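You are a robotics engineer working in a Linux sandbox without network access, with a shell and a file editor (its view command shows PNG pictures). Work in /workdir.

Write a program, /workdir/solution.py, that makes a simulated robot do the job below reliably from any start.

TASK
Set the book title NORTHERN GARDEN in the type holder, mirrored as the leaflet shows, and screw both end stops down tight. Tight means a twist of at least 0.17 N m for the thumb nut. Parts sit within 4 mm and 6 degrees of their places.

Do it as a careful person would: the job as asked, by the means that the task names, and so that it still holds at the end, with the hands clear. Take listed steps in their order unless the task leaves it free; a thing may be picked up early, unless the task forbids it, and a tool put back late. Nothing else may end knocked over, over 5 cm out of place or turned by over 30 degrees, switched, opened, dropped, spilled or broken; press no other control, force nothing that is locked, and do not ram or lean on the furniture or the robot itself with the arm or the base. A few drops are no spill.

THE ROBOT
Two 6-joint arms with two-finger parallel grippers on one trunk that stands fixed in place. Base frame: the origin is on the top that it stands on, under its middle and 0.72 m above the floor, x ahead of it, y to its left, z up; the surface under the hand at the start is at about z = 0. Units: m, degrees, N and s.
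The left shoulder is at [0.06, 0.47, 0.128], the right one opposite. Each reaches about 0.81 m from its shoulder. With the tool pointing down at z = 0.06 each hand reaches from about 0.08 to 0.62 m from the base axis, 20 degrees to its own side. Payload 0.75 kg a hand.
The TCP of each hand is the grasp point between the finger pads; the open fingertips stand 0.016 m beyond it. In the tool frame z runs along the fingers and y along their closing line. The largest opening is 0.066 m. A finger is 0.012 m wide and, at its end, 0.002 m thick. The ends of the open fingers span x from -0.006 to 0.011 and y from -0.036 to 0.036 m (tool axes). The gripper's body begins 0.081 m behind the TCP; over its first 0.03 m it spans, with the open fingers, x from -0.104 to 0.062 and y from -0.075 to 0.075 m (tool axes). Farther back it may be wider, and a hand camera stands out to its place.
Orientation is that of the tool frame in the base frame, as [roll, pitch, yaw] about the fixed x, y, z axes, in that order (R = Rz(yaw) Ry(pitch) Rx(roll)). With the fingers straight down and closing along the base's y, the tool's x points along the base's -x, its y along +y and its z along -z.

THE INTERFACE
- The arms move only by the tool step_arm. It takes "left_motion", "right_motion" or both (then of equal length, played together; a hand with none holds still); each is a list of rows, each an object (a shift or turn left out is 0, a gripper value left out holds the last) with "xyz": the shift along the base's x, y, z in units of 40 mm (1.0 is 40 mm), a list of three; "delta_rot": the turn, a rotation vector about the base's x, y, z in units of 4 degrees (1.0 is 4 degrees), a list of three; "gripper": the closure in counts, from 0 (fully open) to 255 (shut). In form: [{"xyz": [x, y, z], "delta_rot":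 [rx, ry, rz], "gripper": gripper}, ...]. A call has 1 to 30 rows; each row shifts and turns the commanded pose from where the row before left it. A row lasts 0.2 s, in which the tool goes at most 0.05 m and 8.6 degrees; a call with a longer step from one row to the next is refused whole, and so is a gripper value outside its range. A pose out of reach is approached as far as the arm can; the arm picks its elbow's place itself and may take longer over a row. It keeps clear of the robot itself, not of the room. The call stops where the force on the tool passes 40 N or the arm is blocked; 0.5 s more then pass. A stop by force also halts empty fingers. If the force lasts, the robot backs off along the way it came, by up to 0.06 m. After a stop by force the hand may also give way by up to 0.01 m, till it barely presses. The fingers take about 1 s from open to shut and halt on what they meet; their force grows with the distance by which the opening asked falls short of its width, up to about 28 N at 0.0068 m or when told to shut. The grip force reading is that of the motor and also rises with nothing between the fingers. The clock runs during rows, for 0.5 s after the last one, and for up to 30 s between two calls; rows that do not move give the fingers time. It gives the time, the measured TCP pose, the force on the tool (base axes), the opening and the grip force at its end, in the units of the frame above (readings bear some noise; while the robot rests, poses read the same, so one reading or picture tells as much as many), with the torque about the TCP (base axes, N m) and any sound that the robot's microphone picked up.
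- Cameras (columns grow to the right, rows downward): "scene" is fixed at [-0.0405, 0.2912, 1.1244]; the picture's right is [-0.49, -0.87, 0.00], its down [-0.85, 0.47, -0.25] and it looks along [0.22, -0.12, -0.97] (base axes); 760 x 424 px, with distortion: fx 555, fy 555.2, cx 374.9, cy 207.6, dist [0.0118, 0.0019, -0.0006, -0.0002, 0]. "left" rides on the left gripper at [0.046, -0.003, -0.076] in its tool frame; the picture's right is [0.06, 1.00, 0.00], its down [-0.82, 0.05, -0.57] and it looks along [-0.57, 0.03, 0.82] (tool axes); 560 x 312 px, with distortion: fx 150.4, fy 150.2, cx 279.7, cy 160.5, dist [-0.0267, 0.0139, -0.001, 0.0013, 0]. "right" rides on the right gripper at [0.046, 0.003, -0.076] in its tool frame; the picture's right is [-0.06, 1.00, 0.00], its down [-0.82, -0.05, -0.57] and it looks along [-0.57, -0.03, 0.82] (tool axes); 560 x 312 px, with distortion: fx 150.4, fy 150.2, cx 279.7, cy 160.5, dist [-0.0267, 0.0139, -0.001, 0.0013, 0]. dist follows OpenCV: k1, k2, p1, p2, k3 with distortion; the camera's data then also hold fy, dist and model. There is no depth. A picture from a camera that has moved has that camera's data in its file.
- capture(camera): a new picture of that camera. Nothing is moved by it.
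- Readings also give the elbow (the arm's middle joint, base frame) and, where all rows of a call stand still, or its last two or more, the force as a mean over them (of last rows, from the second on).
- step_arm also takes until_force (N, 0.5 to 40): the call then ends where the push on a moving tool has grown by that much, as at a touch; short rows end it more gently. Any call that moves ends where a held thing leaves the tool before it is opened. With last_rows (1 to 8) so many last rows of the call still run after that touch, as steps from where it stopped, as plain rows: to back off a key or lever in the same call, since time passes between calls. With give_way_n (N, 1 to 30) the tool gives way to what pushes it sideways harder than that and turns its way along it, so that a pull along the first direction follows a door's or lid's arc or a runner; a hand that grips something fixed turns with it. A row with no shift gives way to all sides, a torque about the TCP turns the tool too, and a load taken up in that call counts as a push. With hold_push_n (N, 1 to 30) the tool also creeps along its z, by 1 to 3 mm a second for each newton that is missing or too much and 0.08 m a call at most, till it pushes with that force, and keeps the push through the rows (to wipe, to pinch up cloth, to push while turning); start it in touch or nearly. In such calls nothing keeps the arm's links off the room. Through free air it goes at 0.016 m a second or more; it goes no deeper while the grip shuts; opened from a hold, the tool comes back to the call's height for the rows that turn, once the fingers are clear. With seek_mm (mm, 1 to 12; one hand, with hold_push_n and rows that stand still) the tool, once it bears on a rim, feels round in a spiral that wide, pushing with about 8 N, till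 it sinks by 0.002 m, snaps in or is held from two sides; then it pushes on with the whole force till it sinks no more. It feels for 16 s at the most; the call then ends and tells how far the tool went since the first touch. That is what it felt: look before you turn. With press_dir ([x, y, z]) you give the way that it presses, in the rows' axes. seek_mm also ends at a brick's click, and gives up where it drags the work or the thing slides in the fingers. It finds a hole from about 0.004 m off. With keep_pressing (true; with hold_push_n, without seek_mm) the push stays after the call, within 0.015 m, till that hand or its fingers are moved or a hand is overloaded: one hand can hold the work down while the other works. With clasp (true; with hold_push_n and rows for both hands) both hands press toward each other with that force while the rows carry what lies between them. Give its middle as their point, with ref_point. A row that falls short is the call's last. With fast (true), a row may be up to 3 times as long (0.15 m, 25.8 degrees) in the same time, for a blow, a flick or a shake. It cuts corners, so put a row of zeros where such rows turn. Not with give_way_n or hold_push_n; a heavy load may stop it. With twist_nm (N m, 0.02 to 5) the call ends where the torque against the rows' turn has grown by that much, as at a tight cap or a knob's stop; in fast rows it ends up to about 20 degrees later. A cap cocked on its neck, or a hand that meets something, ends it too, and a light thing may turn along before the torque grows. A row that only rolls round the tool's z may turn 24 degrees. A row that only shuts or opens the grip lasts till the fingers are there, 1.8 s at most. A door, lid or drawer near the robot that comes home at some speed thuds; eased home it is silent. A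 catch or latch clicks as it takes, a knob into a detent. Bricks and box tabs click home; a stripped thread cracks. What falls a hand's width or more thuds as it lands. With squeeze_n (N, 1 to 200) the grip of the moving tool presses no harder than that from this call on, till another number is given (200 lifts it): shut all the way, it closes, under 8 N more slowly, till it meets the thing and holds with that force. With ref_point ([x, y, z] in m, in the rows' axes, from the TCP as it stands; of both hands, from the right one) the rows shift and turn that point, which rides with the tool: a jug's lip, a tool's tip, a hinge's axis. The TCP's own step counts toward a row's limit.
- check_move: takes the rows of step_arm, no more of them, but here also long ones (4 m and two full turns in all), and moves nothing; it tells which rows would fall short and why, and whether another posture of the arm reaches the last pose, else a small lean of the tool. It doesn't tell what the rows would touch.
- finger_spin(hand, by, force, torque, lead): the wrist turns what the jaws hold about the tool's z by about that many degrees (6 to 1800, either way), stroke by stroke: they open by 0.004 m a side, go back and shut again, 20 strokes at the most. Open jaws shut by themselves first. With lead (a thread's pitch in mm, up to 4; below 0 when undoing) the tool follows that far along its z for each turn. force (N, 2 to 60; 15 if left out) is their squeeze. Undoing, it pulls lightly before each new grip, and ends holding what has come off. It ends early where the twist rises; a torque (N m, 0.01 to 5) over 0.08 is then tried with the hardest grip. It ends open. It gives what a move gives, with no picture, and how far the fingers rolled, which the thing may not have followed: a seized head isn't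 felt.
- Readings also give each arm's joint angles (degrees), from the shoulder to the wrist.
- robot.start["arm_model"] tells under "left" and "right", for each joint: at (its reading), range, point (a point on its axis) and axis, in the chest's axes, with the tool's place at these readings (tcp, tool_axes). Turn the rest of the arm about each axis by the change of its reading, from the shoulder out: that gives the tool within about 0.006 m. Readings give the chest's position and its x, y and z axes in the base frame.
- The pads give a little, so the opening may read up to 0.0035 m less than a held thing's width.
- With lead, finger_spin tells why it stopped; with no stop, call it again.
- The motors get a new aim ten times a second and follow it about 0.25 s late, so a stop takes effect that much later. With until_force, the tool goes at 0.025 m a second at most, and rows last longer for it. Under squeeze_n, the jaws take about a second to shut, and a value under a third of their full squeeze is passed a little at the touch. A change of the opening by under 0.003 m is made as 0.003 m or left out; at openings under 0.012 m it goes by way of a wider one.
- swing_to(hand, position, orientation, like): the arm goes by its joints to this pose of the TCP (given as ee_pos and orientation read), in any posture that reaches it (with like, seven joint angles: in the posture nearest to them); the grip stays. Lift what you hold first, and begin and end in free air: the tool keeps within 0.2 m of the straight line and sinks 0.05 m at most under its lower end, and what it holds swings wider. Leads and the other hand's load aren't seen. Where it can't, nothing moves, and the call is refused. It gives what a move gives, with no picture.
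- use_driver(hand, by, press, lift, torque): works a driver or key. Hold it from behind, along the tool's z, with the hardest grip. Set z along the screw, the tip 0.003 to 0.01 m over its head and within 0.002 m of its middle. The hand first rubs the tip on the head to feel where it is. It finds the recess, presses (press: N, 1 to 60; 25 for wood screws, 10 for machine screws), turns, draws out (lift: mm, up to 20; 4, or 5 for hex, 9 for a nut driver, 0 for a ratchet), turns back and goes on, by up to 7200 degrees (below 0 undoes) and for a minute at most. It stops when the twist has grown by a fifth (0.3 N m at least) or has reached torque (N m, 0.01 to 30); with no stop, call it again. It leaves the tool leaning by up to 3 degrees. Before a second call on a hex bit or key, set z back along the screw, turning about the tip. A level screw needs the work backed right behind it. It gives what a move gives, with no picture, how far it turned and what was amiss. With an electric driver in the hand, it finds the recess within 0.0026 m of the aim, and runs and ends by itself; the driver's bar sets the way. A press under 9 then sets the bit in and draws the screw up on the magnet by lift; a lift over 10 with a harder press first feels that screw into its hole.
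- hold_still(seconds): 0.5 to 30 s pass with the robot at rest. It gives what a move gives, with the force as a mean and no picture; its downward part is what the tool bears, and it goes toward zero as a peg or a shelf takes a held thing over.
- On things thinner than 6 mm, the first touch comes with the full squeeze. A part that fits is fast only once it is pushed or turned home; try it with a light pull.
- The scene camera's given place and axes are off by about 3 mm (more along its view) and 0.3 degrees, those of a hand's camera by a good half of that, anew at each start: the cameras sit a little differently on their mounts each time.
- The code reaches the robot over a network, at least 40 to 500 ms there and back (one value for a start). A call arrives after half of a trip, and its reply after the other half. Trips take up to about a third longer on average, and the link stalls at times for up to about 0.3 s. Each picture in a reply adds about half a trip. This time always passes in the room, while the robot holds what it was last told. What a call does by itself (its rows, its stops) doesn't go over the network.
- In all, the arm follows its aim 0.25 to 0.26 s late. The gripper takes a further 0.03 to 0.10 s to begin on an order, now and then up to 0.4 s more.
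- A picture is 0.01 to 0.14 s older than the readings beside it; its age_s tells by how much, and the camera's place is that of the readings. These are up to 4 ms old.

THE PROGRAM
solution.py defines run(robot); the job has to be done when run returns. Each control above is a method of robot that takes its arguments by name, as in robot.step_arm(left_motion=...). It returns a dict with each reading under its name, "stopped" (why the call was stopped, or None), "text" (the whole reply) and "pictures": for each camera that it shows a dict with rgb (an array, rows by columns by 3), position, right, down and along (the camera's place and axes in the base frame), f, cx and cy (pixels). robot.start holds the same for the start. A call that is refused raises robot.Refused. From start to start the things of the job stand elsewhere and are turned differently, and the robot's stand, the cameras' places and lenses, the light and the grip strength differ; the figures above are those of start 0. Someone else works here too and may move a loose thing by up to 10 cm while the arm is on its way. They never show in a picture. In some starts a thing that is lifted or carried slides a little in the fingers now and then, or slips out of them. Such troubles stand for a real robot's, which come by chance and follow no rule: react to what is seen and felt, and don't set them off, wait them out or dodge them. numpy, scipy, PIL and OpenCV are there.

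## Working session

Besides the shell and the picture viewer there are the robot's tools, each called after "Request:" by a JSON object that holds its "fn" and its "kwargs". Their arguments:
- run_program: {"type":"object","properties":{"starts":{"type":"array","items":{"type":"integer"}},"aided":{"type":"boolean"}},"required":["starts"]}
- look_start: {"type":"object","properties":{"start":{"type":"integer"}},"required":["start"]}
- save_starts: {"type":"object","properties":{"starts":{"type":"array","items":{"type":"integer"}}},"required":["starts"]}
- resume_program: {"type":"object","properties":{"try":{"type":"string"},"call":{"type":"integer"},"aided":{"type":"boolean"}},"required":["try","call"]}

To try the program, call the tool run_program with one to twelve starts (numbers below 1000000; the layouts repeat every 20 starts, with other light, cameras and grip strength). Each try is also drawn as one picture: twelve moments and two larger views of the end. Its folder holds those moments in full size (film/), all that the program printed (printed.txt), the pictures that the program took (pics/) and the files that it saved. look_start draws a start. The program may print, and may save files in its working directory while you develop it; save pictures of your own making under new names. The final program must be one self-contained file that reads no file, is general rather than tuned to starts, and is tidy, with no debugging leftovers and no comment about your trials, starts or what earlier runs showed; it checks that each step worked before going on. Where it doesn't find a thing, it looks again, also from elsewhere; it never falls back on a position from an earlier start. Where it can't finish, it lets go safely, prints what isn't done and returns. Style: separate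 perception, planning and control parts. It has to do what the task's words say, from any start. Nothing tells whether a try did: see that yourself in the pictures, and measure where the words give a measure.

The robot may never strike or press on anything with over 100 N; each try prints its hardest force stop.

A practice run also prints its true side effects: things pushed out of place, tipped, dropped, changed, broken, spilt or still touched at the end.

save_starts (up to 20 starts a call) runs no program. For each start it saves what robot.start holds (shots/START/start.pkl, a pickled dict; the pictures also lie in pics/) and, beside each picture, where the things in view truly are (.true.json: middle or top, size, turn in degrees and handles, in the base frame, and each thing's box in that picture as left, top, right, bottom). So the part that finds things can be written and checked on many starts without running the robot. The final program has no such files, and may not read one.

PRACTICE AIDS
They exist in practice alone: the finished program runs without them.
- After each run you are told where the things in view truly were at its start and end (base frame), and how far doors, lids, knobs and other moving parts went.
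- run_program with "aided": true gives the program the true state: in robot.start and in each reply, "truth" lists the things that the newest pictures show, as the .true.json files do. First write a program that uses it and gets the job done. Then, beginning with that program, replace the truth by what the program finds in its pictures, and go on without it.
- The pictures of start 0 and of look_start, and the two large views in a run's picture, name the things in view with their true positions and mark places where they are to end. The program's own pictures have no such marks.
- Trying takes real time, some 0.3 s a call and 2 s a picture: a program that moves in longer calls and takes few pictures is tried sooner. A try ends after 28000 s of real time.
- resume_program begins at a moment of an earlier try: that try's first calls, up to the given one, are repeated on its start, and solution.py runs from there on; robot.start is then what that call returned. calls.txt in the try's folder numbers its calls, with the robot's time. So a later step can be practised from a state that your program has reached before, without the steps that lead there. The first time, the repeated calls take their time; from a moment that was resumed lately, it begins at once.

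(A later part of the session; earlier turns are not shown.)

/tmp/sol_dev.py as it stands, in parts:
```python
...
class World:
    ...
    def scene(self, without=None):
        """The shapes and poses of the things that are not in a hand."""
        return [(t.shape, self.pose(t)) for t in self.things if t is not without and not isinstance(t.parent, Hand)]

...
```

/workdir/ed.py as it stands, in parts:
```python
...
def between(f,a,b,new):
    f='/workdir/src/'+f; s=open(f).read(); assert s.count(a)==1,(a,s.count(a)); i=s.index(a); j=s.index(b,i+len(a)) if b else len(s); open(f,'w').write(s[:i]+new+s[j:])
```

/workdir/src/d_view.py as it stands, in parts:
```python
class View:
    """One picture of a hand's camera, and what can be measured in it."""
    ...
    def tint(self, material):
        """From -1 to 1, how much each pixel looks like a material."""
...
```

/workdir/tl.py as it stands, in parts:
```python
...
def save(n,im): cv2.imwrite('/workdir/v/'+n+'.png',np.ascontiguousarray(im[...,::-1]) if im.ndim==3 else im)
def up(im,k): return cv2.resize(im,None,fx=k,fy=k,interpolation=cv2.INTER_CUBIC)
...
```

```bash
cd /workdir; sed -n 290,530p src/h_job.py; cat mk.py wrap.py m4.py m5.py
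```

```text
        arm.follow([raised(arm.pose, 35)], speed=8)
        above = pointing_down(*apply(stand, thing.shape.middle)[:2], 80, heading(arm.pose @ DOWN))
        if arm.reaches(above):
            arm.follow([above], speed=15, opening=66)
        arm.look(discover=True)

    def recover(self):
        """After a trouble: lifts the hand clear and frees it."""
        world, arm = self.world, self.active
        thing = world.held(arm.hand)
        if thing and arm.hand.opening < 6:
            for spare in world.loose():
                if spare.name in SPARES and np.linalg.norm((world.pose(spare) - arm.pose)[:2, 3]) < 130:
                    self.homes.setdefault(spare.name, world.pose(spare))
            world.forget(thing)
        arm.rise()
        if world.held(arm.hand):
            stand = self.plan.resting_place(arm, thing)
            if stand is None:
                raise Trouble("there is no room to put a part down")
            self.put_down(arm, stand)
        else:
            arm.grip(66)
            arm.look(discover=True)


class Job(Handler):
    """The steps of the job, each checked before the next one."""

    TRIES = 10

    def __init__(self, robot):
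        super().__init__(robot)
        self.placed, self.tight = {}, set()

    def look_round(self):
        for _ in self.survey():
            pass
        if self.world.holder is None or len(self.world.loose()) < 8:
            raise Trouble("the holder or the parts are not to be seen")
        self.world.ground = [self.world.pose(thing)[:2, 3] for thing in self.world.loose()]

    def set_sort(self, row, index, name, distance):
        """Tips a sort into its row, lets the wall guide it, and slides it against the one before."""
        delivery = self.fetch(name, seat(row, distance), row)
        before = self.placed.get((row, index - 1))

        def at(across, gap, height, tilt=0):
            return frame(across, row * gap, height) @ tipped(0, -tilt)

        def clearance():
            return 3.5 + (row * (self.world.pose(before, self.world.holder)[1, 3] - before.anchor[1, 3]) if before else 0)

        sides = [side for side in (-1, 1) if delivery.arm.reaches(delivery.tool(at(4 * side, 4, 14, 11 * side)))] or [-1]
        delivery.bring(at(2.5 * sides[0], clearance(), 14, 8 * sides[0]), 20)
        for side in (sides * 4)[:4]:
            if not delivery.aim(at(2.5 * side, clearance(), 14, 8 * side), (1.3, 1.2, 2, 1, 1, 0.8)):
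                continue
            gap = clearance() - 0.5
            if delivery.push(at(2.5 * side, gap, 5.5, 8 * side), at(-1.7 * side, gap, 4, 6 * side), at(-0.7 * side, gap, 1)) < 6:
                break
            delivery.lift(14)
        else:
            raise Trouble("a sort does not go into its row")
        delivery.look()
        for extra in (0, 1, 2):
            if delivery.push(at(0, -1.5 - extra, 1), at(0, -1.5 - extra, -1.5 - extra)) < 2.2 and row * delivery.offset[1, 3] < 1.2:
                break
        delivery.release(spreads(0.4, 1.0, 0, 0, 0, 1))
        delivery.inspect(25)
        self.placed[row, index] = delivery.thing

    def check_rows(self):
        """A sort that has been knocked over at the open end of its row has to be set again."""
        for (row, index), thing in list(self.placed.items()):
            if thing.missed > 2 and isinstance(index, int) and not {(row, index + 1), (row, "stop")} & set(self.placed):
                trace("UNPLACED", thing.name)
                self.world.forget(self.placed.pop((row, index)))

    def fit_stop(self, row):
        """Drops a stop over its stud with the nose raised, then levels it against the row."""
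        delivery = self.fetch("stop", stud(row, BASE_TOP), row)
        top = STUD_TOP - BASE_TOP

        def at(back, height, tilt=0, yaw=0):
            return frame(0, back, height, yaw * DEG) @ tipped(-tilt, 0)

        delivery.bring(at(0, top + 3, 4), 17)
        for back in (0.3, 0.3, 1, -0.5, 0.5):
            if not delivery.aim(at(back, top + 3, 4), (0.6, 0.5, 1.5, 1, 1, 0.5)):
                continue
            if delivery.push(at(back, top - 4, 4)) < top - 2.2 or delivery.push(at(1, top - 6, 4)) < top - 3:
                break
            delivery.lift(top + 3)
        else:
            raise Trouble("a stop does not go over its stud")
        delivery.look()
        for yaw in (0, 2, -2, 0):
            if delivery.push(at(1, min(delivery.offset[2, 3], top - 8), 3, yaw), at(1, 3, 1, -yaw)) < 6.5:
                break
        else:
            raise Trouble("a stop's nose does not go into the row")
        delivery.look()
        for extra in (0, 1.5):
            if delivery.push(at(0, 1), at(0, -1.5 - extra)) < 2:
                break
        delivery.release(spreads(0.6, 0.6, 0.3, 0, 0, 1.5))
        delivery.inspect(35)
        self.placed[row, "stop"] = delivery.thing

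    def start_nut(self, row):
        """Sets a nut on the thread of its stud and gives it its first turn."""
        delivery = self.fetch("nut", frame(*stud(row, THREAD_TOP)[:3, 3]), row)
        top = STUD_TOP - THREAD_TOP
        delivery.bring(frame(z=top + 2), 20)
        for x, y in ((0, 0), (0, 0), (0, 0.6), (0, -0.6), (0.6, 0), (-0.6, 0), (0, 0)):
            if not delivery.aim(frame(x, y, top + 2), (0.4, 0.4, 1.0, 1, 1, 4)):
                continue
            delivery.push(frame(x, y, top - 2.5), speed=1)
            if delivery.push(frame(x, y, max(delivery.offset[2, 3] - 4.5, -1.5)), speed=1) < 2:
                break
            delivery.lift(top + 2)
        else:
            raise Trouble("a nut does not go onto its stud")
        delivery.arm.roll(STROKE / 2, 8, twist_nm=0.15)
        delivery.release(spreads(0.3, 0.3, 2, 0, 0, 0))
        self.placed[row, "nut"] = delivery.thing

    def reach_for(self, nut, row):
        """Brings open fingers round a nut that is on its stud, unless they are there; gives the arm."""
        world = self.world
        if np.linalg.norm(world.pose(nut, self.active.hand)[:3, 3]) > 30:
            self.find_holder()
            routes = list(self.plan.routes(world.pose(nut), world.pose(nut), grasps(nut.shape, row)))
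            if not routes:
                raise Trouble("a nut is out of reach")
            _, arm, hold = min(routes, key=lambda route: route[0])
            self.use(arm).travel(raised(world.pose(nut), 35) @ hold, opening=nut.shape.grip + 12)
            arm.look()
            arm.settle(raised(world.pose(nut), 28) @ hold, (1.5, 1.5, 5, 1, 1, 4))
            arm.follow([world.pose(nut) @ hold], speed=5)
        return self.active

    def tighten(self, row):
        """Runs a nut down stroke by stroke, then turns it on until the twist is enough."""
        world, nut, seated = self.world, self.placed[row, "nut"], BASE_TOP + STOP_PLATE
        arm = self.reach_for(nut, row)
        across = np.copysign(90 * DEG, heading(world.pose(arm.hand, world.holder) @ DOWN))
        for stroke in range(45):
            turn = wrap(heading(world.pose(arm.hand, world.holder) @ DOWN) - across) / DEG - STROKE / 2
            arm.roll(turn, 22, opening=nut.shape.grip + 7)
            if stroke % 3 == 0:
                world.loosen(nut, spreads(0, 0, 0.8, 0, 0, 0))
                world.loosen(world.holder, spreads(1, 1, 0, 0, 0, 0.6))
                seen = arm.look()
                trace("  nut", world.pose(nut, world.holder)[:3, 3], seen[nut].quality if nut in seen else None, seen[world.holder].quality if world.holder in seen else None, world.pose(world.holder)[:2, 3])
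                if not world.good(seen.get(nut)) and not world.good(seen.get(world.holder)):
                    world.holder.missed = 1
                    raise Trouble("the holder is not where it was")
                height = world.pose(nut, world.holder)[2, 3]
            goal = world.pose(world.holder) @ frame(*stud(row, max(height, seated))[:3, 3]) @ grasp(nut.shape, across + STROKE / 2 * DEG, row)
            arm.settle(goal, (1, 1, 1.3, 1, 1, 6), tries=4)
            arm.roll(STROKE, 8, opening=0, sink=0.5, twist_nm=0.15)
            trace("   ", stroke, arm.error(goal, [1] * 6)[:5], arm.hand.force, arm.hand.torque[2], arm.hand.opening, arm.stopped and arm.stopped[30:70])
            height -= PITCH * STROKE / 360
            if arm.hand.opening < nut.shape.grip - 6:
                world.forget(self.placed.pop((row, "nut")))
                raise Trouble("a nut has come off its stud")
            if "torque" in (arm.stopped or "") and self.snug(arm) and height < seated + 1.5:
                self.tight.add(row)
                arm.grip(nut.shape.grip + 7)
                arm.follow([raised(arm.pose, 35)], speed=8)
                return
        raise Trouble("a nut does not get tight")

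    @staticmethod
    def snug(arm):
        """Turns on in small steps; tells whether the twist got to its mark."""
        for _ in range(12):
            arm.roll(3, 3)
            twist = [arm.hand.torque[2]]
            if twist[0] > TWIST - 0.05:
                for _ in range(2):
                    arm.send([arm.command])
                    twist.append(arm.hand.torque[2])
            trace("    twist", *twist)
            if np.mean(twist) > TWIST:
                return True
        return False

    def open_steps(self):
        """What is still to be done, in order: a title, a method and its arguments for each."""
        steps = [("looking over the table", self.world.ground, self.look_round, ())]
        for row, index, name, distance in slots():
            steps.append((f"sort {index + 1} of the {ROW_NAMES[row]} row", (row, index) in self.placed, self.set_sort,
                          (row, index, name, distance)))
        for row in ROWS:
            steps.append((f"the {ROW_NAMES[row]} end stop", (row, "stop") in self.placed, self.fit_stop, (row,)))
        for row in ROWS:
            steps.append((f"setting on the {ROW_NAMES[row]} nut", (row, "nut") in self.placed, self.start_nut, (row,)))
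            steps.append((f"tightening the {ROW_NAMES[row]} nut", row in self.tight, self.tighten, (row,)))
        return [(title, action, arguments) for title, done, action, arguments in steps if not done]

    def run(self):
        tries, trouble = collections.Counter(), None
        while self.open_steps() and tries[self.open_steps()[0][0]] < self.TRIES:
            tries[self.open_steps()[0][0]] += 1
            checkpoint(self)
            try:
                if trouble:
                    self.recover()
                    trouble = None
                if self.world.ground:
                    self.check_rows()
                    self.gather()
                _, action, arguments = self.open_steps()[0]
                action(*arguments)
            except Trouble as error:
                trouble = str(error)
                trace("TROUBLE", self.open_steps()[0][0], trouble)
                print(*["TROUBLE", self.open_steps()[0][0], trouble] * ("practice" not in trouble), end="; ")
        self.withdraw(trouble)

    def withdraw(self, trouble):
        """Frees the hands and parks them, and tells what is not done."""
        for action in [self.recover] * bool(trouble) + [arm.park for arm in self.arms.values()]:
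            try:
                action()
            except Trouble as error:
                print("While clearing the hands:", error)
        if self.open_steps():
            print(f"Gave up: {trouble}. Not done:", ", ".join(title for title, _, _ in self.open_steps()))
        else:
            print("The title is set and both stops are tight.")


def run(robot):
    Job(robot).run()
# mk.py [stop=N] [resume=RUN:CALL] [main=file]
import sys,pickle,base64
from dv import source
o=dict(a.split('=') for a in sys.argv[1:]); res=None
if 'resume' in o:
    run,n=o['resume'].split(':'); ck=dict(pickle.load(open(f'/workdir/runs/{run}/log.pkl','rb'))['ck']); res=(int(n),base64.b64encode(ck[int(n)]).decode())
s=source()+f"\n_STOP={o.get('stop')}\n_RESUME={res!r}\n"+open('/workdir/wrap.py').read()+(open(o['main']).read() if 'main' in o else '')
compile(s,'s','exec'); open('/workdir/solution.py','w').write(s)

# ---- development wrapper
import pickle as _pk, base64 as _b64, zlib as _zl, time as _tm, traceback as _tb
np.set_printoptions(precision=1, suppress=True, linewidth=200)
_LOG = []; _N = [0]; _CK = []; _TR = []
def trace(*a):
    s = ' '.join(f'{x:.2f}' if isinstance(x, float) else str(x) for x in a if x is not None)
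    _TR.append(f'[{_N[0]}] ' + s)
class _P(_pk.Pickler):
    def persistent_id(s, o):
        if isinstance(o, Shape): return ('shape', o.name, float(o.points[0, 1]))
        if isinstance(o, (GlyphReader, View, _Rec, Sighting)): return (type(o).__name__,)
    def reducer_override(s, o): return NotImplemented
def _dump(o):
    import io; f = io.BytesIO(); _walk = _flat(o); _pk.dump(_walk, f); return _zl.compress(f.getvalue(), 1)
def _flat(o, memo=None):
    memo = {} if memo is None else memo
    if isinstance(o, Shape): return ('#shape', o.name, float(o.points[0, 1]))
    if isinstance(o, (GlyphReader, View, _Rec, Sighting)): return ('#' + type(o).__name__,)
    if type(o).__name__ in ('Job', 'Arm', 'World', 'Hand', 'Thing', 'Chain'):
        if id(o) in memo: return ('#ref', memo[id(o)])
        k = memo[id(o)] = len(memo); return ('#obj', k, type(o).__name__, {a: _flat(v, memo) for a, v in vars(o).items() if a != 'reply'})
    if isinstance(o, dict): return ('#dict', [(_flat(k, memo), _flat(v, memo)) for k, v in o.items()])
    if isinstance(o, (list, tuple, set)): return ('#' + type(o).__name__, [_flat(v, memo) for v in o])
    return o
_RD = []
def _unflat(o, robot, memo):
    if not isinstance(o, tuple): return o
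    u = lambda v: _unflat(v, robot, memo)
    if o[0] == '#shape': return finger_shape(int(np.sign(o[2]))) if o[1] == 'finger' else FALLEN[o[1][7:]] if o[1].startswith('fallen') else SHAPES[o[1]]
    if o[0] == '#GlyphReader':
        if not _RD: _RD.append(GlyphReader())
        return _RD[0]
    if o[0] == '#_Rec': return robot
    if o[0] == '#ref': return memo[o[1]]
    if o[0] == '#obj':
        x = memo[o[1]] = object.__new__(globals()[o[2]])
        if o[2] == 'World': x.lost = []
        if o[2] == 'Job': x.stuck, x.homes, x.tight = set(), {}, set()
        for a, v in o[3].items(): setattr(x, a, u(v))
        return x
    if o[0] == '#dict': return {u(k): u(v) for k, v in o[1]}
    if o[0] in ('#list', '#tuple', '#set'): return {'#list': list, '#tuple': tuple, '#set': set}[o[0]](u(v) for v in o[1])
def _load(b, robot=None): return _unflat(_pk.loads(_zl.decompress(b)), robot, {})
def checkpoint(job):
    _CK.append((_N[0], _dump(job))); trace('checkpoint', _LOG[-1]['r'].get('time') if _LOG else 0)
    if _STOP is not None and len(_CK) > _STOP: raise SystemExit
class _Rec:
    def __init__(s, robot): s._r = robot; s.start = robot.start; s.Refused = robot.Refused
    def __getattr__(s, name):
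        f = getattr(s._r, name)
        def call(**kw):
            r = f(**kw); _N[0] += 1; q = dict(r)
            q['pictures'] = {c: {k: v for k, v in p.items() if k != 'rgb'} for c, p in r.get('pictures', {}).items()}
            _LOG.append(dict(n=_N[0], name=name, kw=kw, r=q)); return r
        return call
_observe = World.observe
def _obs(s, hand, picture, *a, **k):
    if _LOG: _LOG[-1]['world'] = _dump(s); _LOG[-1]['args'] = (a, k)
    return _observe(s, hand, picture, *a, **k)
World.observe = _obs
_run = run
def run(robot):
    rec = _Rec(robot)
    try:
        if _RESUME:
            _N[0] = _RESUME[0]; job = _load(_b64.b64decode(_RESUME[1]), rec)
        else: job = Job(rec)
        (_main(job, rec) if '_main' in globals() else job.run())
    except SystemExit: pass
    except Exception: trace(_tb.format_exc()); print(_tb.format_exc()[-600:])
    finally:
        _pk.dump(dict(log=_LOG, ck=_CK, start={k: v for k, v in robot.start.items() if k != 'pictures'}), open('log.pkl', 'wb')); open('trace.txt', 'w').write('\n'.join(_TR) + '\n')

def _main(job, robot):
    job.recover(); job.run()

def _main(job, robot):
    import sys
    rng = np.random.default_rng(int(abs(job.world.hands['left'].read[0, 3] * 1000 + job.world.hands['right'].read[1, 3] * 77)) + _N[0])
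    travel = Arm.travel
    def faulty(arm, goal, opening=None):
        t = job.world.held(arm.hand)
        if t and sys._getframe(1).f_code.co_name == 'bring' and rng.random() < (0.25 if t.name in LETTERS else 0.45):
            here = arm.pose; s = rng.random() ** 1.3
            a, b = (raised(p, TRAVEL - p[2, 3]) for p in (here, goal))
            mid = moved(a, s * difference(b, a)); nxt = moved(a, min(s + 0.35, 1) * difference(b, a))
            if arm.solve(mid) is not None and arm.solve(nxt) is not None:
                arm.follow([a, mid]); arm.follow([nxt], opening=45, speed=12); arm.grip(0)
                trace('DROP', repr(t.name), mid[:2, 3]); print('DROP', repr(t.name), end='; ')
                raise Trouble('practice drop')
        return travel(arm, goal, opening)
    Arm.travel = faulty
    if _RESUME: job.recover()
    job.run()
```

```bash
cd /workdir; cat ft2.py mkds.py dv.py ed.py rt.py ov.py; ls runs
```

```text
from dv import *
S=devmod(); D=pickle.load(open('ds.pkl','rb'))
def hunt(d):
    H=S.Hunt(d['name'])
    for v in d['views']:
        V=S.View(v['pic']); V.blocked=v['blocked']; H.add(V,v['cam'],[(S.SHAPES[n],p) for n,p in d['views'][-1]['things']])
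    return H
if __name__=='__main__':
  for k in eval(sys.argv[1]):
    d=D[k]; t0=time.time(); H=hunt(d); t1=time.time()-t0; C=H.places(d['place'],130); C=[c for c in C if 105<c[0]<390 and -385<c[1]<420]; s=''
    for c in C[:int(sys.argv[2])]:
        pose,sc=H.fit(c); mid=S.apply(pose,H.shape.middle); ok=np.linalg.norm((mid-d['place'])[:2])<(16 if d['name']=='stop' else 9)
        s+=f" {'*' if ok else ''}{H.MERIT@sc:.2f}"+(f"({sc[0]:.2f},{sc[1]:.2f},{sc[2]:.2f})" if ok or H.MERIT@sc>.4 else '')
    print(k,d['tag'],repr(d['name']),len(d['views']),len(C),s,f'{t1:.0f}/{time.time()-t0:.0f}s',flush=True)
# dataset of searches in run 022: pictures of the ring(s), scene, true place
from dv import *
import re
S=devmod(); out=[]
def case(run,name,lo,hi,true=None,tag=''):
    L=runlog(run); vs=[]
    for e in L['log']:
        if lo<e['n']<=hi and 'world' in e:
            W,side,p,e=shot(S,run,e['n'],L); hand=W.hands[side]; W.observe(hand,p)
            vs.append(dict(pic=p,cam=W.camera(hand)[0],blocked=W.view.blocked,things=[(s.name,q) for s,q in W.scene() if not(s.name==' ' and name!=' ' and np.linalg.norm(q[:2,3]-true[:2])<8) and s is s.upright]))
    H=[x for x in L['start']['truth'] if 'holder' in x['name']][0]
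    true=np.array(true,float)
    if tag=='true': true[:2]+=W.pose(W.holder)[:2,3]-1000*np.array(H['centre'][:2])
    out.append(dict(tag=f'{run[4:]}:{lo}',name=name,views=vs,place=true,drop=true)); print(out[-1]['tag'],len(vs),true)
case('022_start35','H',121,136,[199,-26.8,45.9]); case('022_start35','H',150,158,[191.8,-163,18.9])
case('022_start32','R',102,118,[258.6,110.2,25.2]); case('022_start32','R',161,177,[284.8,171.5,18.5]); case('022_start32','R',244,260,[318.6,-149.1,20.1]); case('022_start32','stop',134,150,[300.8,131.5,22.5])
case('022_start33','O',68,118,[214,-101,29],'true'); case('022_start33','O',140,156,[229.6,-74.1,27.1]); case('022_start33','N',327,343,[289.9,95.8,18.8])
case('022_start33',' ',542,551,[220,59,59],'true'); case('022_start33',' ',563,600,[220,59,59],'true')
case('022_start36',' ',200,217,[191.7,111.8,25]); case('022_start36',' ',244,253,[199,50,46],'true'); case('022_start36',' ',244,275,[199,50,46],'true'); case('022_start36','E',356,368,[165,110.7,24.6]); case('022_start36','E',395,409,[143.1,9.8,16.2])
for k in range(1,7):
    for j,d in pickle.load(open(f'drops_020_start{k}.pkl','rb')).items():
        if len(d['views'])<3: continue
        off=[p for n,p in d['views'][-1]['things'] if n=='holder'][0][:3,3]-(220,15,8); off[2]=0
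        out.append(dict(tag=f'{k}:{j}',name=d['name'],views=d['views'][1:],place=d['place']+off,drop=d['drop'],true=d['true']))
pickle.dump(out,open('ds.pkl','wb')); print(len(out))
import sys,glob,time,types,pickle
import numpy as np, cv2
from tl import load,save,up,grid,caps
np.set_printoptions(precision=2,suppress=True,linewidth=190)
def source(last='z'): return ''.join(open(f).read() for f in sorted(glob.glob('/workdir/src/?_*.py')) if f.split('/')[-1][0]<=last)
def module(last='z'):
    open('/tmp/sol_dev.py','w').write(source(last)); m=types.ModuleType('sol'); sys.modules['sol']=m; exec(compile(source(last),'/tmp/sol_dev.py','exec'),m.__dict__); return m
def draw(S,W,hand,sight,k=2.5,rows=190):
    im=up((255*(W.view.rgb/255.)**.7).astype('u1'),k); cam=W.camera(hand)
    for t,s in sight.items():
        if t.slot is None and t.name!='finger': rel=s.relative
        else: rel=W.relative(cam,t)[0]
        px=W.view.project(S.apply(rel,s.points))
        for u,f in zip(px,getattr(s,'fits',np.zeros(len(px)))): cv2.circle(im,tuple(int(round(v*4)) for v in (u+.5)*k-.5),3,(0,255,255) if f>.5 else (255,0,0),-1,cv2.LINE_AA,2)
        if len(px): cv2.putText(im,f'{t.name[:2]}{s.quality:.2f}',tuple(int(v) for v in px.max(0)*k),0,.4,(255,255,0) if W.good(s) else (255,0,255))
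    return im[:int(rows*k)]
def show(S,W):
    print('; '.join(f"{t.name}({p[0,3]:.1f},{p[1,3]:.1f},{np.degrees(S.heading(p)):.1f})x{t.seen}" for t in sorted(W.things,key=lambda t:t.name) for p in [W.pose(t)]))
def devmod():
    m=types.ModuleType('sol'); sys.modules['sol']=m; s=source()+"\n_STOP=None\n_RESUME=None\n"+open('/workdir/wrap.py').read(); open('/tmp/sol_dev.py','w').write(s)
    exec(compile(s,'/tmp/sol_dev.py','exec'),m.__dict__); np.set_printoptions(precision=2); return m
def runlog(run): return pickle.load(open(glob.glob(f'/workdir/runs/{run}/log.pkl')[0],'rb'))
def shot(S,run,n,L=None):
    e=[e for e in (L or runlog(run))['log'] if e['n']==n][0]; side=e['kw']['camera']; p=dict(e['r']['pictures'][side])
    later=sum(x['name']=='capture' and x['n']>=n for x in (L or runlog(run))['log'])
    f=sorted(glob.glob(f'/workdir/runs/{run}/pics/*.png'),key=lambda f:int(f.split('/')[-1].split('_')[0]))[-later]; assert side in f
    p['rgb']=cv2.imread(f)[...,::-1].copy()
    W=S._load(e['world']) if 'world' in e else None
    return W,side,p,e
def sub(f,a,b):
    f='/workdir/src/'+f; s=open(f).read(); assert s.count(a)==1,(f,a,s.count(a)); open(f,'w').write(s.replace(a,b))
def between(f,a,b,new):
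    f='/workdir/src/'+f; s=open(f).read(); assert s.count(a)==1,(a,s.count(a)); i=s.index(a); j=s.index(b,i+len(a)) if b else len(s); open(f,'w').write(s[:i]+new+s[j:])
# rt.py RUN [from] [to] : recovery part of the trace, with the truth near each fit
import sys,re,pickle,numpy as np
run=sys.argv[1]; lo=int(sys.argv[2]) if len(sys.argv)>2 else 0; hi=int(sys.argv[3]) if len(sys.argv)>3 else 1e9
L={e['n']:e for e in pickle.load(open(f'/workdir/runs/{run}/log.pkl','rb'))['log']}
def truth(n,p):
    for k in range(n,max(n-12,0),-1):
        T=[x for x in L.get(k,{'r':{}})['r'].get('truth',[]) if 'holder' not in x['name']]
        T=[x for x in T if np.linalg.norm(1000*np.array(x['centre'][:2])-p[:2])<14]
        if T: x=min(T,key=lambda x:np.linalg.norm(1000*np.array(x['centre'])-p)); return f"TRUE {np.round(1000*np.array(x['centre']),1).tolist()} yaw {x['yaw']:.0f} tilt {x['tilt']:.0f}"
    return 'TRUE ?'
on=False
for l in open(f'/workdir/runs/{run}/trace.txt'):
    m=re.match(r'\[(\d+)\]',l)
    if not m: print(l,end=''); continue
    n=int(m[1]); l=re.sub(r' +',' ',l.rstrip())
    if 'DROP' in l or 'TROUBLE' in l or '--- s' in l: on=True
    elif re.search(r'--- ',l):
        if on and lo<=n<=hi: print(l)
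        on=False
    if not(on and lo<=n<=hi) or 'checkpoint' in l or 'practice' in l: continue
    if 'fitted' in l: l+=' '+truth(n,np.array(re.search(r'fitted \[(.*?)\]',l)[1].split(),float))
    print(re.sub(r'sort \d of the \w+ row','',l)[:170])
# ov.py RUN n n ... [k=2.5] [raw=1] [crop=x0,x1,y0,y1] [cols=2]
from dv import *
S=devmod(); o=dict(a.split('=') for a in sys.argv[2:] if '=' in a); k=float(o.get('k',2.5)); ims=[]; run=sys.argv[1]; L=runlog(run)
x0,x1,y0,y1=map(int,o.get('crop','130,430,0,190').split(','))
for a in sys.argv[2:]:
    if '=' in a: continue
    if ':' in a: run,a=a.split(':'); L=runlog(run)
    a=str(min(e['n'] for e in L['log'] if e['n']>=int(a) and e['name']=='capture')); W,side,p,e=shot(S,run,int(a),L)
    if 'raw' in o or W is None: im=up((255*(p['rgb']/255.)**.7).astype('u1'),k)
    else:
        hand=W.hands[side]; s=W.observe(hand,p,*e['args'][0],**e['args'][1]); im=draw(S,W,hand,s,k,312)
        print(a,' '.join(f"{t.name[:2]}{'' if W.good(x) else '!'}{int(x.quality*100)}" for t,x in s.items()))
    im=np.ascontiguousarray(im[int(y0*k):int(y1*k),int(x0*k):int(x1*k)]); cv2.putText(im,a,(5,20),0,.7,(255,0,0),2); ims.append(im)
save('a',grid(ims,int(o.get('cols',2))))
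002_start1
003_start0
004_start0
005_start0
005_start3
006_start0
007_start1
008_start1
009_start1
010_start1
011_start13
011_start18
011_start19
011_start2
011_start8
012_start1
012_start2
013_start1
013_start2
013_start3
014_start2
015_start2
016_start2
017_start0
017_start1
017_start13
017_start4
017_start5
017_start6
017_start7
017_start8
018_start20
018_start21
018_start22
018_start23
018_start24
018_start25
018_start26
018_start27
018_start28
018_start29
018_start30
018_start31
019_start27
020_start1
020_start2
020_start3
020_start4
020_start5
020_start6
021_start24
022_start32
022_start33
022_start34
022_start35
022_start36
022_start37
```

```bash
cd /workdir; export OMP_NUM_THREADS=1 OPENBLAS_NUM_THREADS=1; (python ft2.py "range(16,85,2)" 4 > o1.txt 2>&1 &  python ft2.py "range(17,85,2)" 4 > o2.txt 2>&1; wait); sort -n o1.txt o2.txt | cut -c1-170
```

```text
16 1:0 'N' 6 1  *0.49(0.65,0.52,0.43) 1/3s
17 1:1 'E' 6 2  *0.73(0.66,0.26,0.81) 0.52(0.58,0.38,0.49) 1/4s
18 1:2 ' ' 6 12  *0.48(0.49,0.31,0.58) 0.34 0.33 0.23 1/6s
19 1:3 'R' 6 1  *0.79(0.68,0.23,0.89) 1/3s
20 1:4 'stop' 6 1  0.47(0.42,0.30,0.83) 1/5s
21 1:5 'O' 6 2  *0.74(0.68,0.26,0.76) 0.61(0.58,0.30,0.73) 1/4s
22 1:6 'nut' 6 13  0.62(0.66,0.40,0.66) 0.52(0.44,0.26,0.82) 0.74(0.73,0.31,0.66) 0.52(0.36,0.14,0.89) 1/3s
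23 1:7 'G' 6 3  0.81(0.70,0.23,0.91) *0.76(0.66,0.20,0.80) 0.58(0.56,0.34,0.74) 1/5s
24 1:8 'T' 4 2  *0.72(0.65,0.24,0.77) 0.67(0.68,0.31,0.56) 1/2s
25 1:9 'stop' 4 1  0.66(0.57,0.27,0.87) 1/3s
26 1:10 'D' 5 5  0.72(0.61,0.24,0.89) *0.74(0.68,0.28,0.78) 0.71(0.65,0.27,0.77) 0.70(0.62,0.25,0.80) 1/5s
27 1:11 'A' 4 2  *0.71(0.67,0.30,0.76) 0.69(0.64,0.22,0.63) 1/2s
28 2:0 'N' 4 2  *0.50(0.66,0.53,0.41) 0.43(0.41,0.26,0.63) 1/2s
29 2:1 'E' 6 1  *0.75(0.67,0.25,0.79) 1/3s
30 2:2 ' ' 6 13  *0.71(0.64,0.16,0.61) 0.56(0.42,0.19,0.93) 0.48(0.33,0.18,0.95) 0.23 1/6s
31 2:3 'R' 6 1  *0.42(0.62,0.57,0.34) 1/3s
32 2:4 'stop' 5 1  *0.67(0.57,0.26,0.94) 1/4s
33 2:5 'O' 2 2  *0.53(0.60,0.41,0.54) 0.46(0.58,0.33,0.16) 0/1s
34 2:6 'nut' 6 11  0.67(0.70,0.44,0.75) 0.45(0.31,0.18,0.93) 0.54(0.55,0.38,0.72) 0.50(0.40,0.23,0.89) 1/5s
35 2:7 'G' 6 3  *0.73(0.68,0.28,0.75) 0.63(0.63,0.32,0.62) 0.45(0.58,0.46,0.41) 1/3s
36 2:8 'T' 2 1  0.58(0.66,0.22,0.12) 0/1s
37 2:9 'stop' 4 1  0.73(0.62,0.25,0.94) 1/3s
38 2:10 'D' 5 4  *0.73(0.65,0.26,0.83) 0.69(0.65,0.26,0.67) 0.70(0.63,0.23,0.72) 0.55(0.57,0.36,0.65) 1/5s
39 2:11 'A' 4 1  *0.73(0.70,0.29,0.71) 1/2s
40 3:0 'N' 6 1  *0.67(0.61,0.26,0.75) 1/3s
41 3:1 'E' 6 2  *0.69(0.64,0.22,0.67) 0.58(0.61,0.36,0.60) 1/3s
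42 3:2 ' ' 6 15  *0.60(0.58,0.22,0.54) 0.38 0.42(0.33,0.17,0.68) 0.20 1/6s
43 3:3 'R' 6 1  *0.66(0.61,0.26,0.72) 1/2s
44 3:4 'stop' 4 3  *0.71(0.58,0.19,0.93) *0.39(0.35,0.29,0.75) 0.45(0.44,0.21,0.47) 1/6s
45 3:5 'O' 4 2  *0.64(0.65,0.27,0.52) 0.44(0.47,0.32,0.50) 1/2s
46 3:6 'nut' 4 14  *0.61(0.55,0.34,0.92) 0.35 0.45(0.35,0.14,0.67) 0.45(0.60,0.28,-0.02) 1/3s
47 3:7 'G' 6 4  0.61(0.58,0.28,0.64) *0.69(0.60,0.18,0.69) 0.63(0.59,0.27,0.68) 0.57(0.59,0.34,0.63) 1/5s
48 3:8 'T' 5 4  *0.71(0.64,0.24,0.77) 0.62(0.62,0.31,0.62) 0.61(0.64,0.31,0.52) 0.64(0.58,0.17,0.56) 1/5s
49 3:9 'stop' 4 4  *0.67(0.54,0.21,0.93) *0.48(0.44,0.33,0.82) 0.70(0.59,0.24,0.92) 0.47(0.46,0.21,0.44) 1/10s
50 3:10 'D' 6 6  0.70(0.61,0.22,0.78) *0.67(0.61,0.24,0.71) 0.61(0.60,0.29,0.61) 0.66(0.61,0.26,0.71) 1/6s
51 3:11 'A' 4 2  0.71(0.62,0.21,0.79) *0.63(0.64,0.31,0.57) 1/3s
52 4:0 'N' 6 1  *0.72(0.65,0.27,0.82) 1/2s
53 4:1 'E' 5 1  0.62(0.60,0.32,0.72) 1/2s
54 4:2 ' ' 6 12  *0.67(0.59,0.17,0.65) 0.47(0.32,0.15,0.90) 0.20 0.20 1/4s
55 4:3 'R' 6 2  *0.69(0.62,0.26,0.81) 0.63(0.63,0.36,0.69) 1/4s
56 4:4 'stop' 6 0  1/1s
57 4:6 'nut' 4 11  *0.63(0.65,0.39,0.66) 0.45(0.33,0.18,0.87) 0.48(0.42,0.27,0.78) 0.42(0.59,0.35,0.00) 1/3s
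58 4:7 'G' 6 4  *0.73(0.65,0.26,0.84) 0.69(0.60,0.26,0.87) 0.70(0.65,0.25,0.70) 0.52(0.61,0.42,0.46) 1/4s
59 4:8 'T' 4 4  *0.69(0.65,0.29,0.73) 0.61(0.63,0.32,0.55) 0.60(0.66,0.38,0.52) 0.58(0.63,0.21,0.23) 1/3s
60 4:9 'stop' 5 4  *0.65(0.58,0.24,0.75) 0.69(0.64,0.27,0.75) *0.42(0.41,0.33,0.69) 0.21 1/12s
61 4:10 'D' 6 4  0.65(0.63,0.32,0.76) 0.70(0.65,0.29,0.78) 0.65(0.64,0.33,0.73) *0.47(0.62,0.49,0.37) 1/7s
62 4:11 'A' 4 2  *0.70(0.67,0.33,0.76) 0.15 1/2s
63 5:0 'N' 6 2  *0.72(0.67,0.29,0.76) 0.70(0.65,0.30,0.77) 1/5s
64 5:1 'E' 2 0  0/1s
65 5:2 ' ' 5 8  0.42(0.29,0.15,0.85) 0.65(0.62,0.21,0.53) 0.13 0.16 1/5s
66 5:3 'R' 3 1  *0.74(0.65,0.21,0.79) 1/1s
67 5:4 'stop' 4 0  1/1s
68 5:5 'O' 4 1  *0.68(0.66,0.29,0.69) 1/2s
69 5:6 'nut' 4 14  *0.66(0.66,0.38,0.75) 0.50(0.56,0.39,0.54) 0.44(0.31,0.19,0.90) 0.44(0.47,0.31,0.50) 1/4s
70 5:7 'G' 6 3  0.69(0.65,0.27,0.71) *0.51(0.52,0.41,0.77) 0.70(0.70,0.36,0.73) 1/6s
71 5:8 'T' 4 4  *0.69(0.68,0.33,0.70) 0.65(0.61,0.29,0.72) 0.55(0.50,0.32,0.80) 0.39 1/3s
72 5:9 'stop' 4 6  *0.45(0.42,0.35,0.84) *0.64(0.57,0.28,0.88) 0.66(0.57,0.29,0.92) 0.40 1/10s
73 6:0 'N' 6 2  *0.73(0.66,0.24,0.77) 0.72(0.66,0.28,0.79) 1/3s
74 6:1 'E' 3 2  *0.65(0.62,0.29,0.70) 0.05 1/2s
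75 6:2 ' ' 4 10  0.69(0.64,0.23,0.62) 0.46(0.34,0.17,0.82) 0.24 0.26 1/3s
76 6:3 'R' 3 3  0.66(0.60,0.28,0.79) *0.68(0.65,0.27,0.66) 0.31 0/2s
77 6:4 'stop' 4 1  *0.66(0.56,0.24,0.88) 1/3s
78 6:5 'O' 4 3  0.67(0.65,0.35,0.81) *0.51(0.56,0.38,0.53) 0.19 1/2s
79 6:6 'nut' 4 7  *0.67(0.67,0.36,0.71) 0.57(0.44,0.16,0.80) 0.46(0.38,0.18,0.68) 0.48(0.66,0.42,0.10) 1/2s
80 6:7 'G' 6 3  *0.74(0.67,0.25,0.79) 0.73(0.66,0.29,0.83) 0.75(0.66,0.25,0.86) 1/3s
81 6:8 'T' 5 2  *0.71(0.66,0.27,0.76) 0.59(0.67,0.39,0.46) 1/3s
82 6:9 'stop' 4 9  0.35 0.32 0.40 0.35 1/7s
83 6:10 'D' 6 4  *0.75(0.68,0.26,0.80) 0.74(0.64,0.22,0.85) 0.64(0.66,0.36,0.65) 0.66(0.63,0.30,0.72) 1/6s
84 6:11 'A' 4 1  *0.70(0.66,0.29,0.73) 1/1s
```

```bash
cd /workdir; python - <<'E'
from dv import *
a=cv2.imread('shots/3/pics/000_scene.png') if glob.glob('shots/3/pics/000_scene.png') else None
print(glob.glob('shots/3/pics/*'), glob.glob('runs/022_start33/*'))
a=cv2.imread(glob.glob('shots/3/pics/*scene.png')[0])[...,::-1]
save('a',up(a,2))
E
```

```text
['shots/3/pics/000_scene.png', 'shots/3/pics/000_left.json', 'shots/3/pics/000_left.png', 'shots/3/pics/000_scene.json', 'shots/3/pics/000_scene.true.json', 'shots/3/pics/000_right.true.json', 'shots/3/pics/000_right.png', 'shots/3/pics/000_left.true.json', 'shots/3/pics/000_right.json'] ['runs/022_start33/film', 'runs/022_start33/calls.txt', 'runs/022_start33/solution.py', 'runs/022_start33/trace.txt', 'runs/022_start33/printed.txt', 'runs/022_start33/pics', 'runs/022_start33/log.pkl', 'runs/022_start33/film.png']
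```

View /workdir/v/a.png

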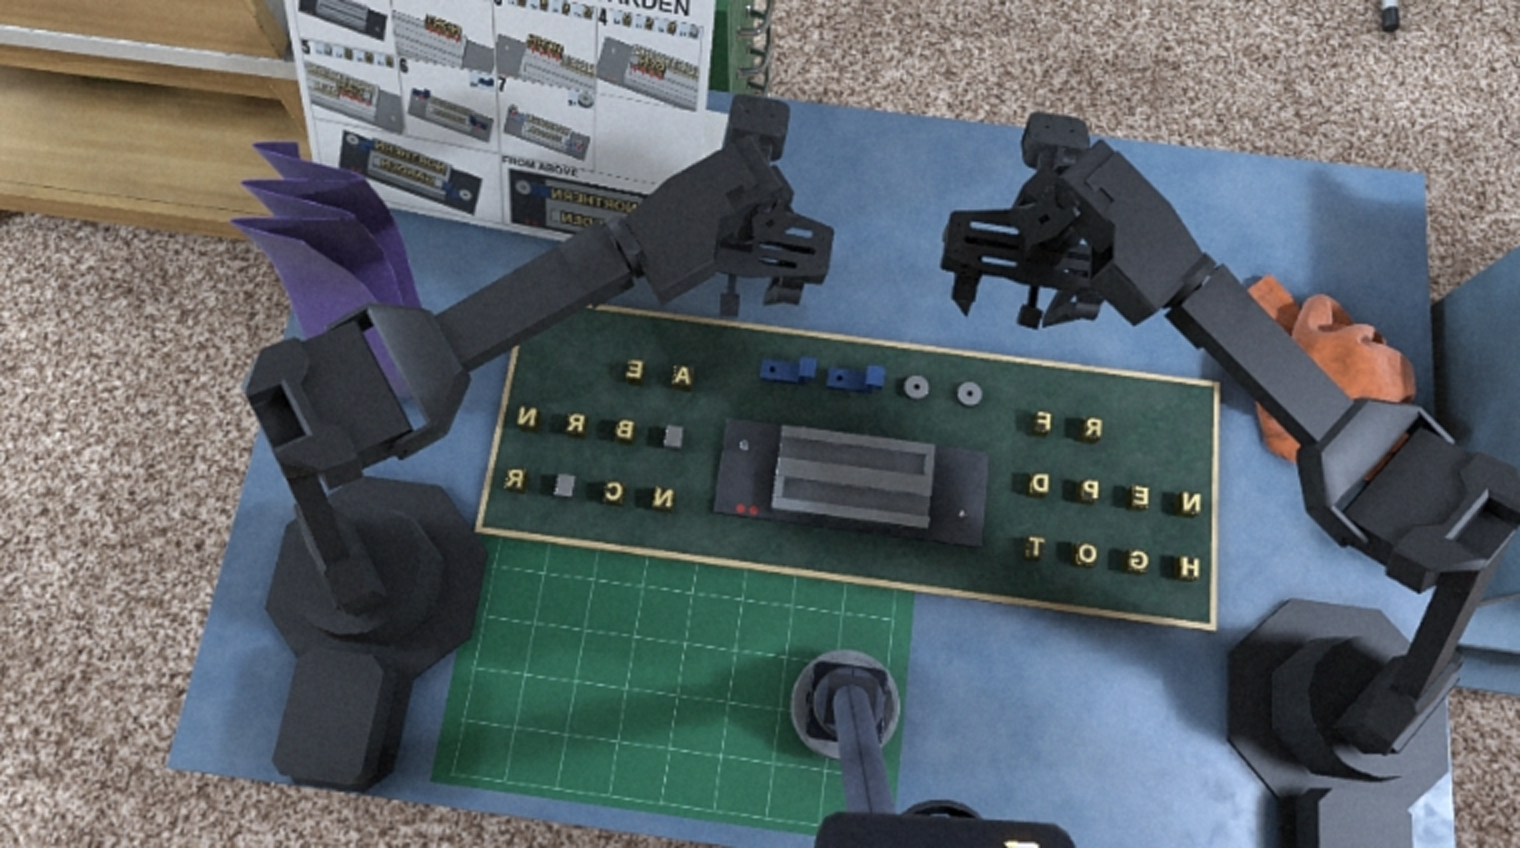

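```bash
cd /workdir; export OMP_NUM_THREADS=1 OPENBLAS_NUM_THREADS=1; cp -r src src_022; PYTHONPATH=. python - <<'E'
from ed import *
between('d_view.py',"        glyph, tint = letter & (axis == 2)","        view.response = None",'''        glyph, tint = letter & (axis == 2), view.tint(material)
        seams = cv2.morphologyEx((3 * number + axis).astype(np.int16), cv2.MORPH_GRADIENT, np.ones((4, 4))) != 0
        self.tint = np.where(glyph, cv2.GaussianBlur(tint, (0, 0), 2.5), np.minimum(tint, 1 - alike)).astype(np.float32)
        self.promise, self.roughness = np.maximum(self.tint, 0), view.response[:View.BINS // 2].max(axis=0)
        self.edges = view.response[:View.BINS // 2] * (1 - np.float32(0.3) * (seams & alike))
        if material == "steel":
            self.promise = np.maximum(self.promise, 2.5 * (self.roughness - 0.2) * (metal & alike & ~seams))
            self.tint = np.minimum(tint, 0.5)
''')
E
(python ft2.py "[9,10,11,18,30,42,22,34,46]" 8 > o1.txt 2>&1 &  python ft2.py "[12,13,54,65,75,57,69,79]" 8 > o2.txt 2>&1; wait); sort -n o1.txt o2.txt | cut -c1-220
```

```text
9 start33:542 ' ' 4 18  0.43(0.49,0.32,0.41) 0.39 0.38 0.39 0.36 *0.39(0.41,0.24,0.39) 0.34 0.30 1/6s
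10 start33:563 ' ' 17 11  0.48(0.45,0.16,0.46) 0.36 0.25 *0.57(0.58,0.14,0.23) 0.35 0.31 0.32 0.39 4/12s
11 start36:200 ' ' 8 8  0.34 *0.69(0.68,0.17,0.37) 0.37 0.37 0.14 0.23 0.28 0.12 2/14s
12 start36:244 ' ' 3 12  0.30 0.35 0.46(0.56,0.38,0.39) 0.39 *0.57(0.58,0.24,0.45) 0.48(0.48,0.22,0.43) 0.51(0.55,0.30,0.42) 0.28 1/6s
13 start36:244 ' ' 14 11  0.33 0.32 0.35 0.34 0.32 0.39 0.30 0.19 3/17s
18 1:2 ' ' 6 12  *0.46(0.53,0.26,0.24) 0.29 0.29 0.17 0.24 0.15 0.27 0.14 1/9s
22 1:6 'nut' 6 12  0.56(0.67,0.39,0.34) 0.43(0.45,0.26,0.44) 0.66(0.72,0.32,0.37) 0.41(0.37,0.15,0.45) 0.44(0.51,0.33,0.41) 0.18 0.26 0.61(0.67,0.31,0.38) 1/6s
30 2:2 ' ' 6 13  *0.63(0.64,0.16,0.32) 0.43(0.38,0.14,0.47) 0.38 0.21 0.14 0.18 0.27 0.16 1/9s
34 2:6 'nut' 6 13  0.58(0.70,0.44,0.41) 0.34 0.45(0.54,0.35,0.36) 0.40 0.37 0.33 0.42(0.53,0.41,0.39) 0.49(0.60,0.44,0.44) 1/6s
42 3:2 ' ' 6 15  *0.53(0.58,0.21,0.24) 0.35 0.36 0.19 0.19 0.12 0.19 0.19 1/9s
46 3:6 'nut' 4 14  *0.51(0.56,0.33,0.46) 0.29 0.38 0.50(0.57,0.33,0.38) 0.44(0.49,0.33,0.45) 0.57(0.61,0.26,0.38) 0.38 0.43(0.43,0.20,0.40) 1/5s
54 4:2 ' ' 6 13  *0.60(0.60,0.17,0.35) 0.36 0.17 0.18 0.24 0.19 0.14 0.22 1/10s
57 4:6 'nut' 4 12  *0.55(0.66,0.38,0.33) 0.34 0.43(0.51,0.38,0.42) 0.44(0.55,0.40,0.38) 0.42(0.49,0.35,0.42) 0.39 0.44(0.51,0.37,0.47) 0.38 1/6s
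65 5:2 ' ' 5 8  0.33 0.57(0.62,0.20,0.23) 0.10 0.15 0.07 0.23 0.19 0.21 1/7s
69 5:6 'nut' 4 14  *0.57(0.67,0.39,0.40) 0.45(0.56,0.40,0.34) 0.35 0.38 0.37 0.27 0.47(0.51,0.28,0.42) 0.51(0.53,0.26,0.44) 1/6s
75 6:2 ' ' 4 10  0.61(0.64,0.23,0.31) 0.38 0.13 0.25 0.34 0.22 0.28 0.27 1/8s
79 6:6 'nut' 4 7  *0.59(0.71,0.39,0.32) 0.46(0.45,0.18,0.39) 0.40(0.39,0.17,0.41) 0.51(0.64,0.47,0.46) 0.30 0.28 0.19 1/5s
```

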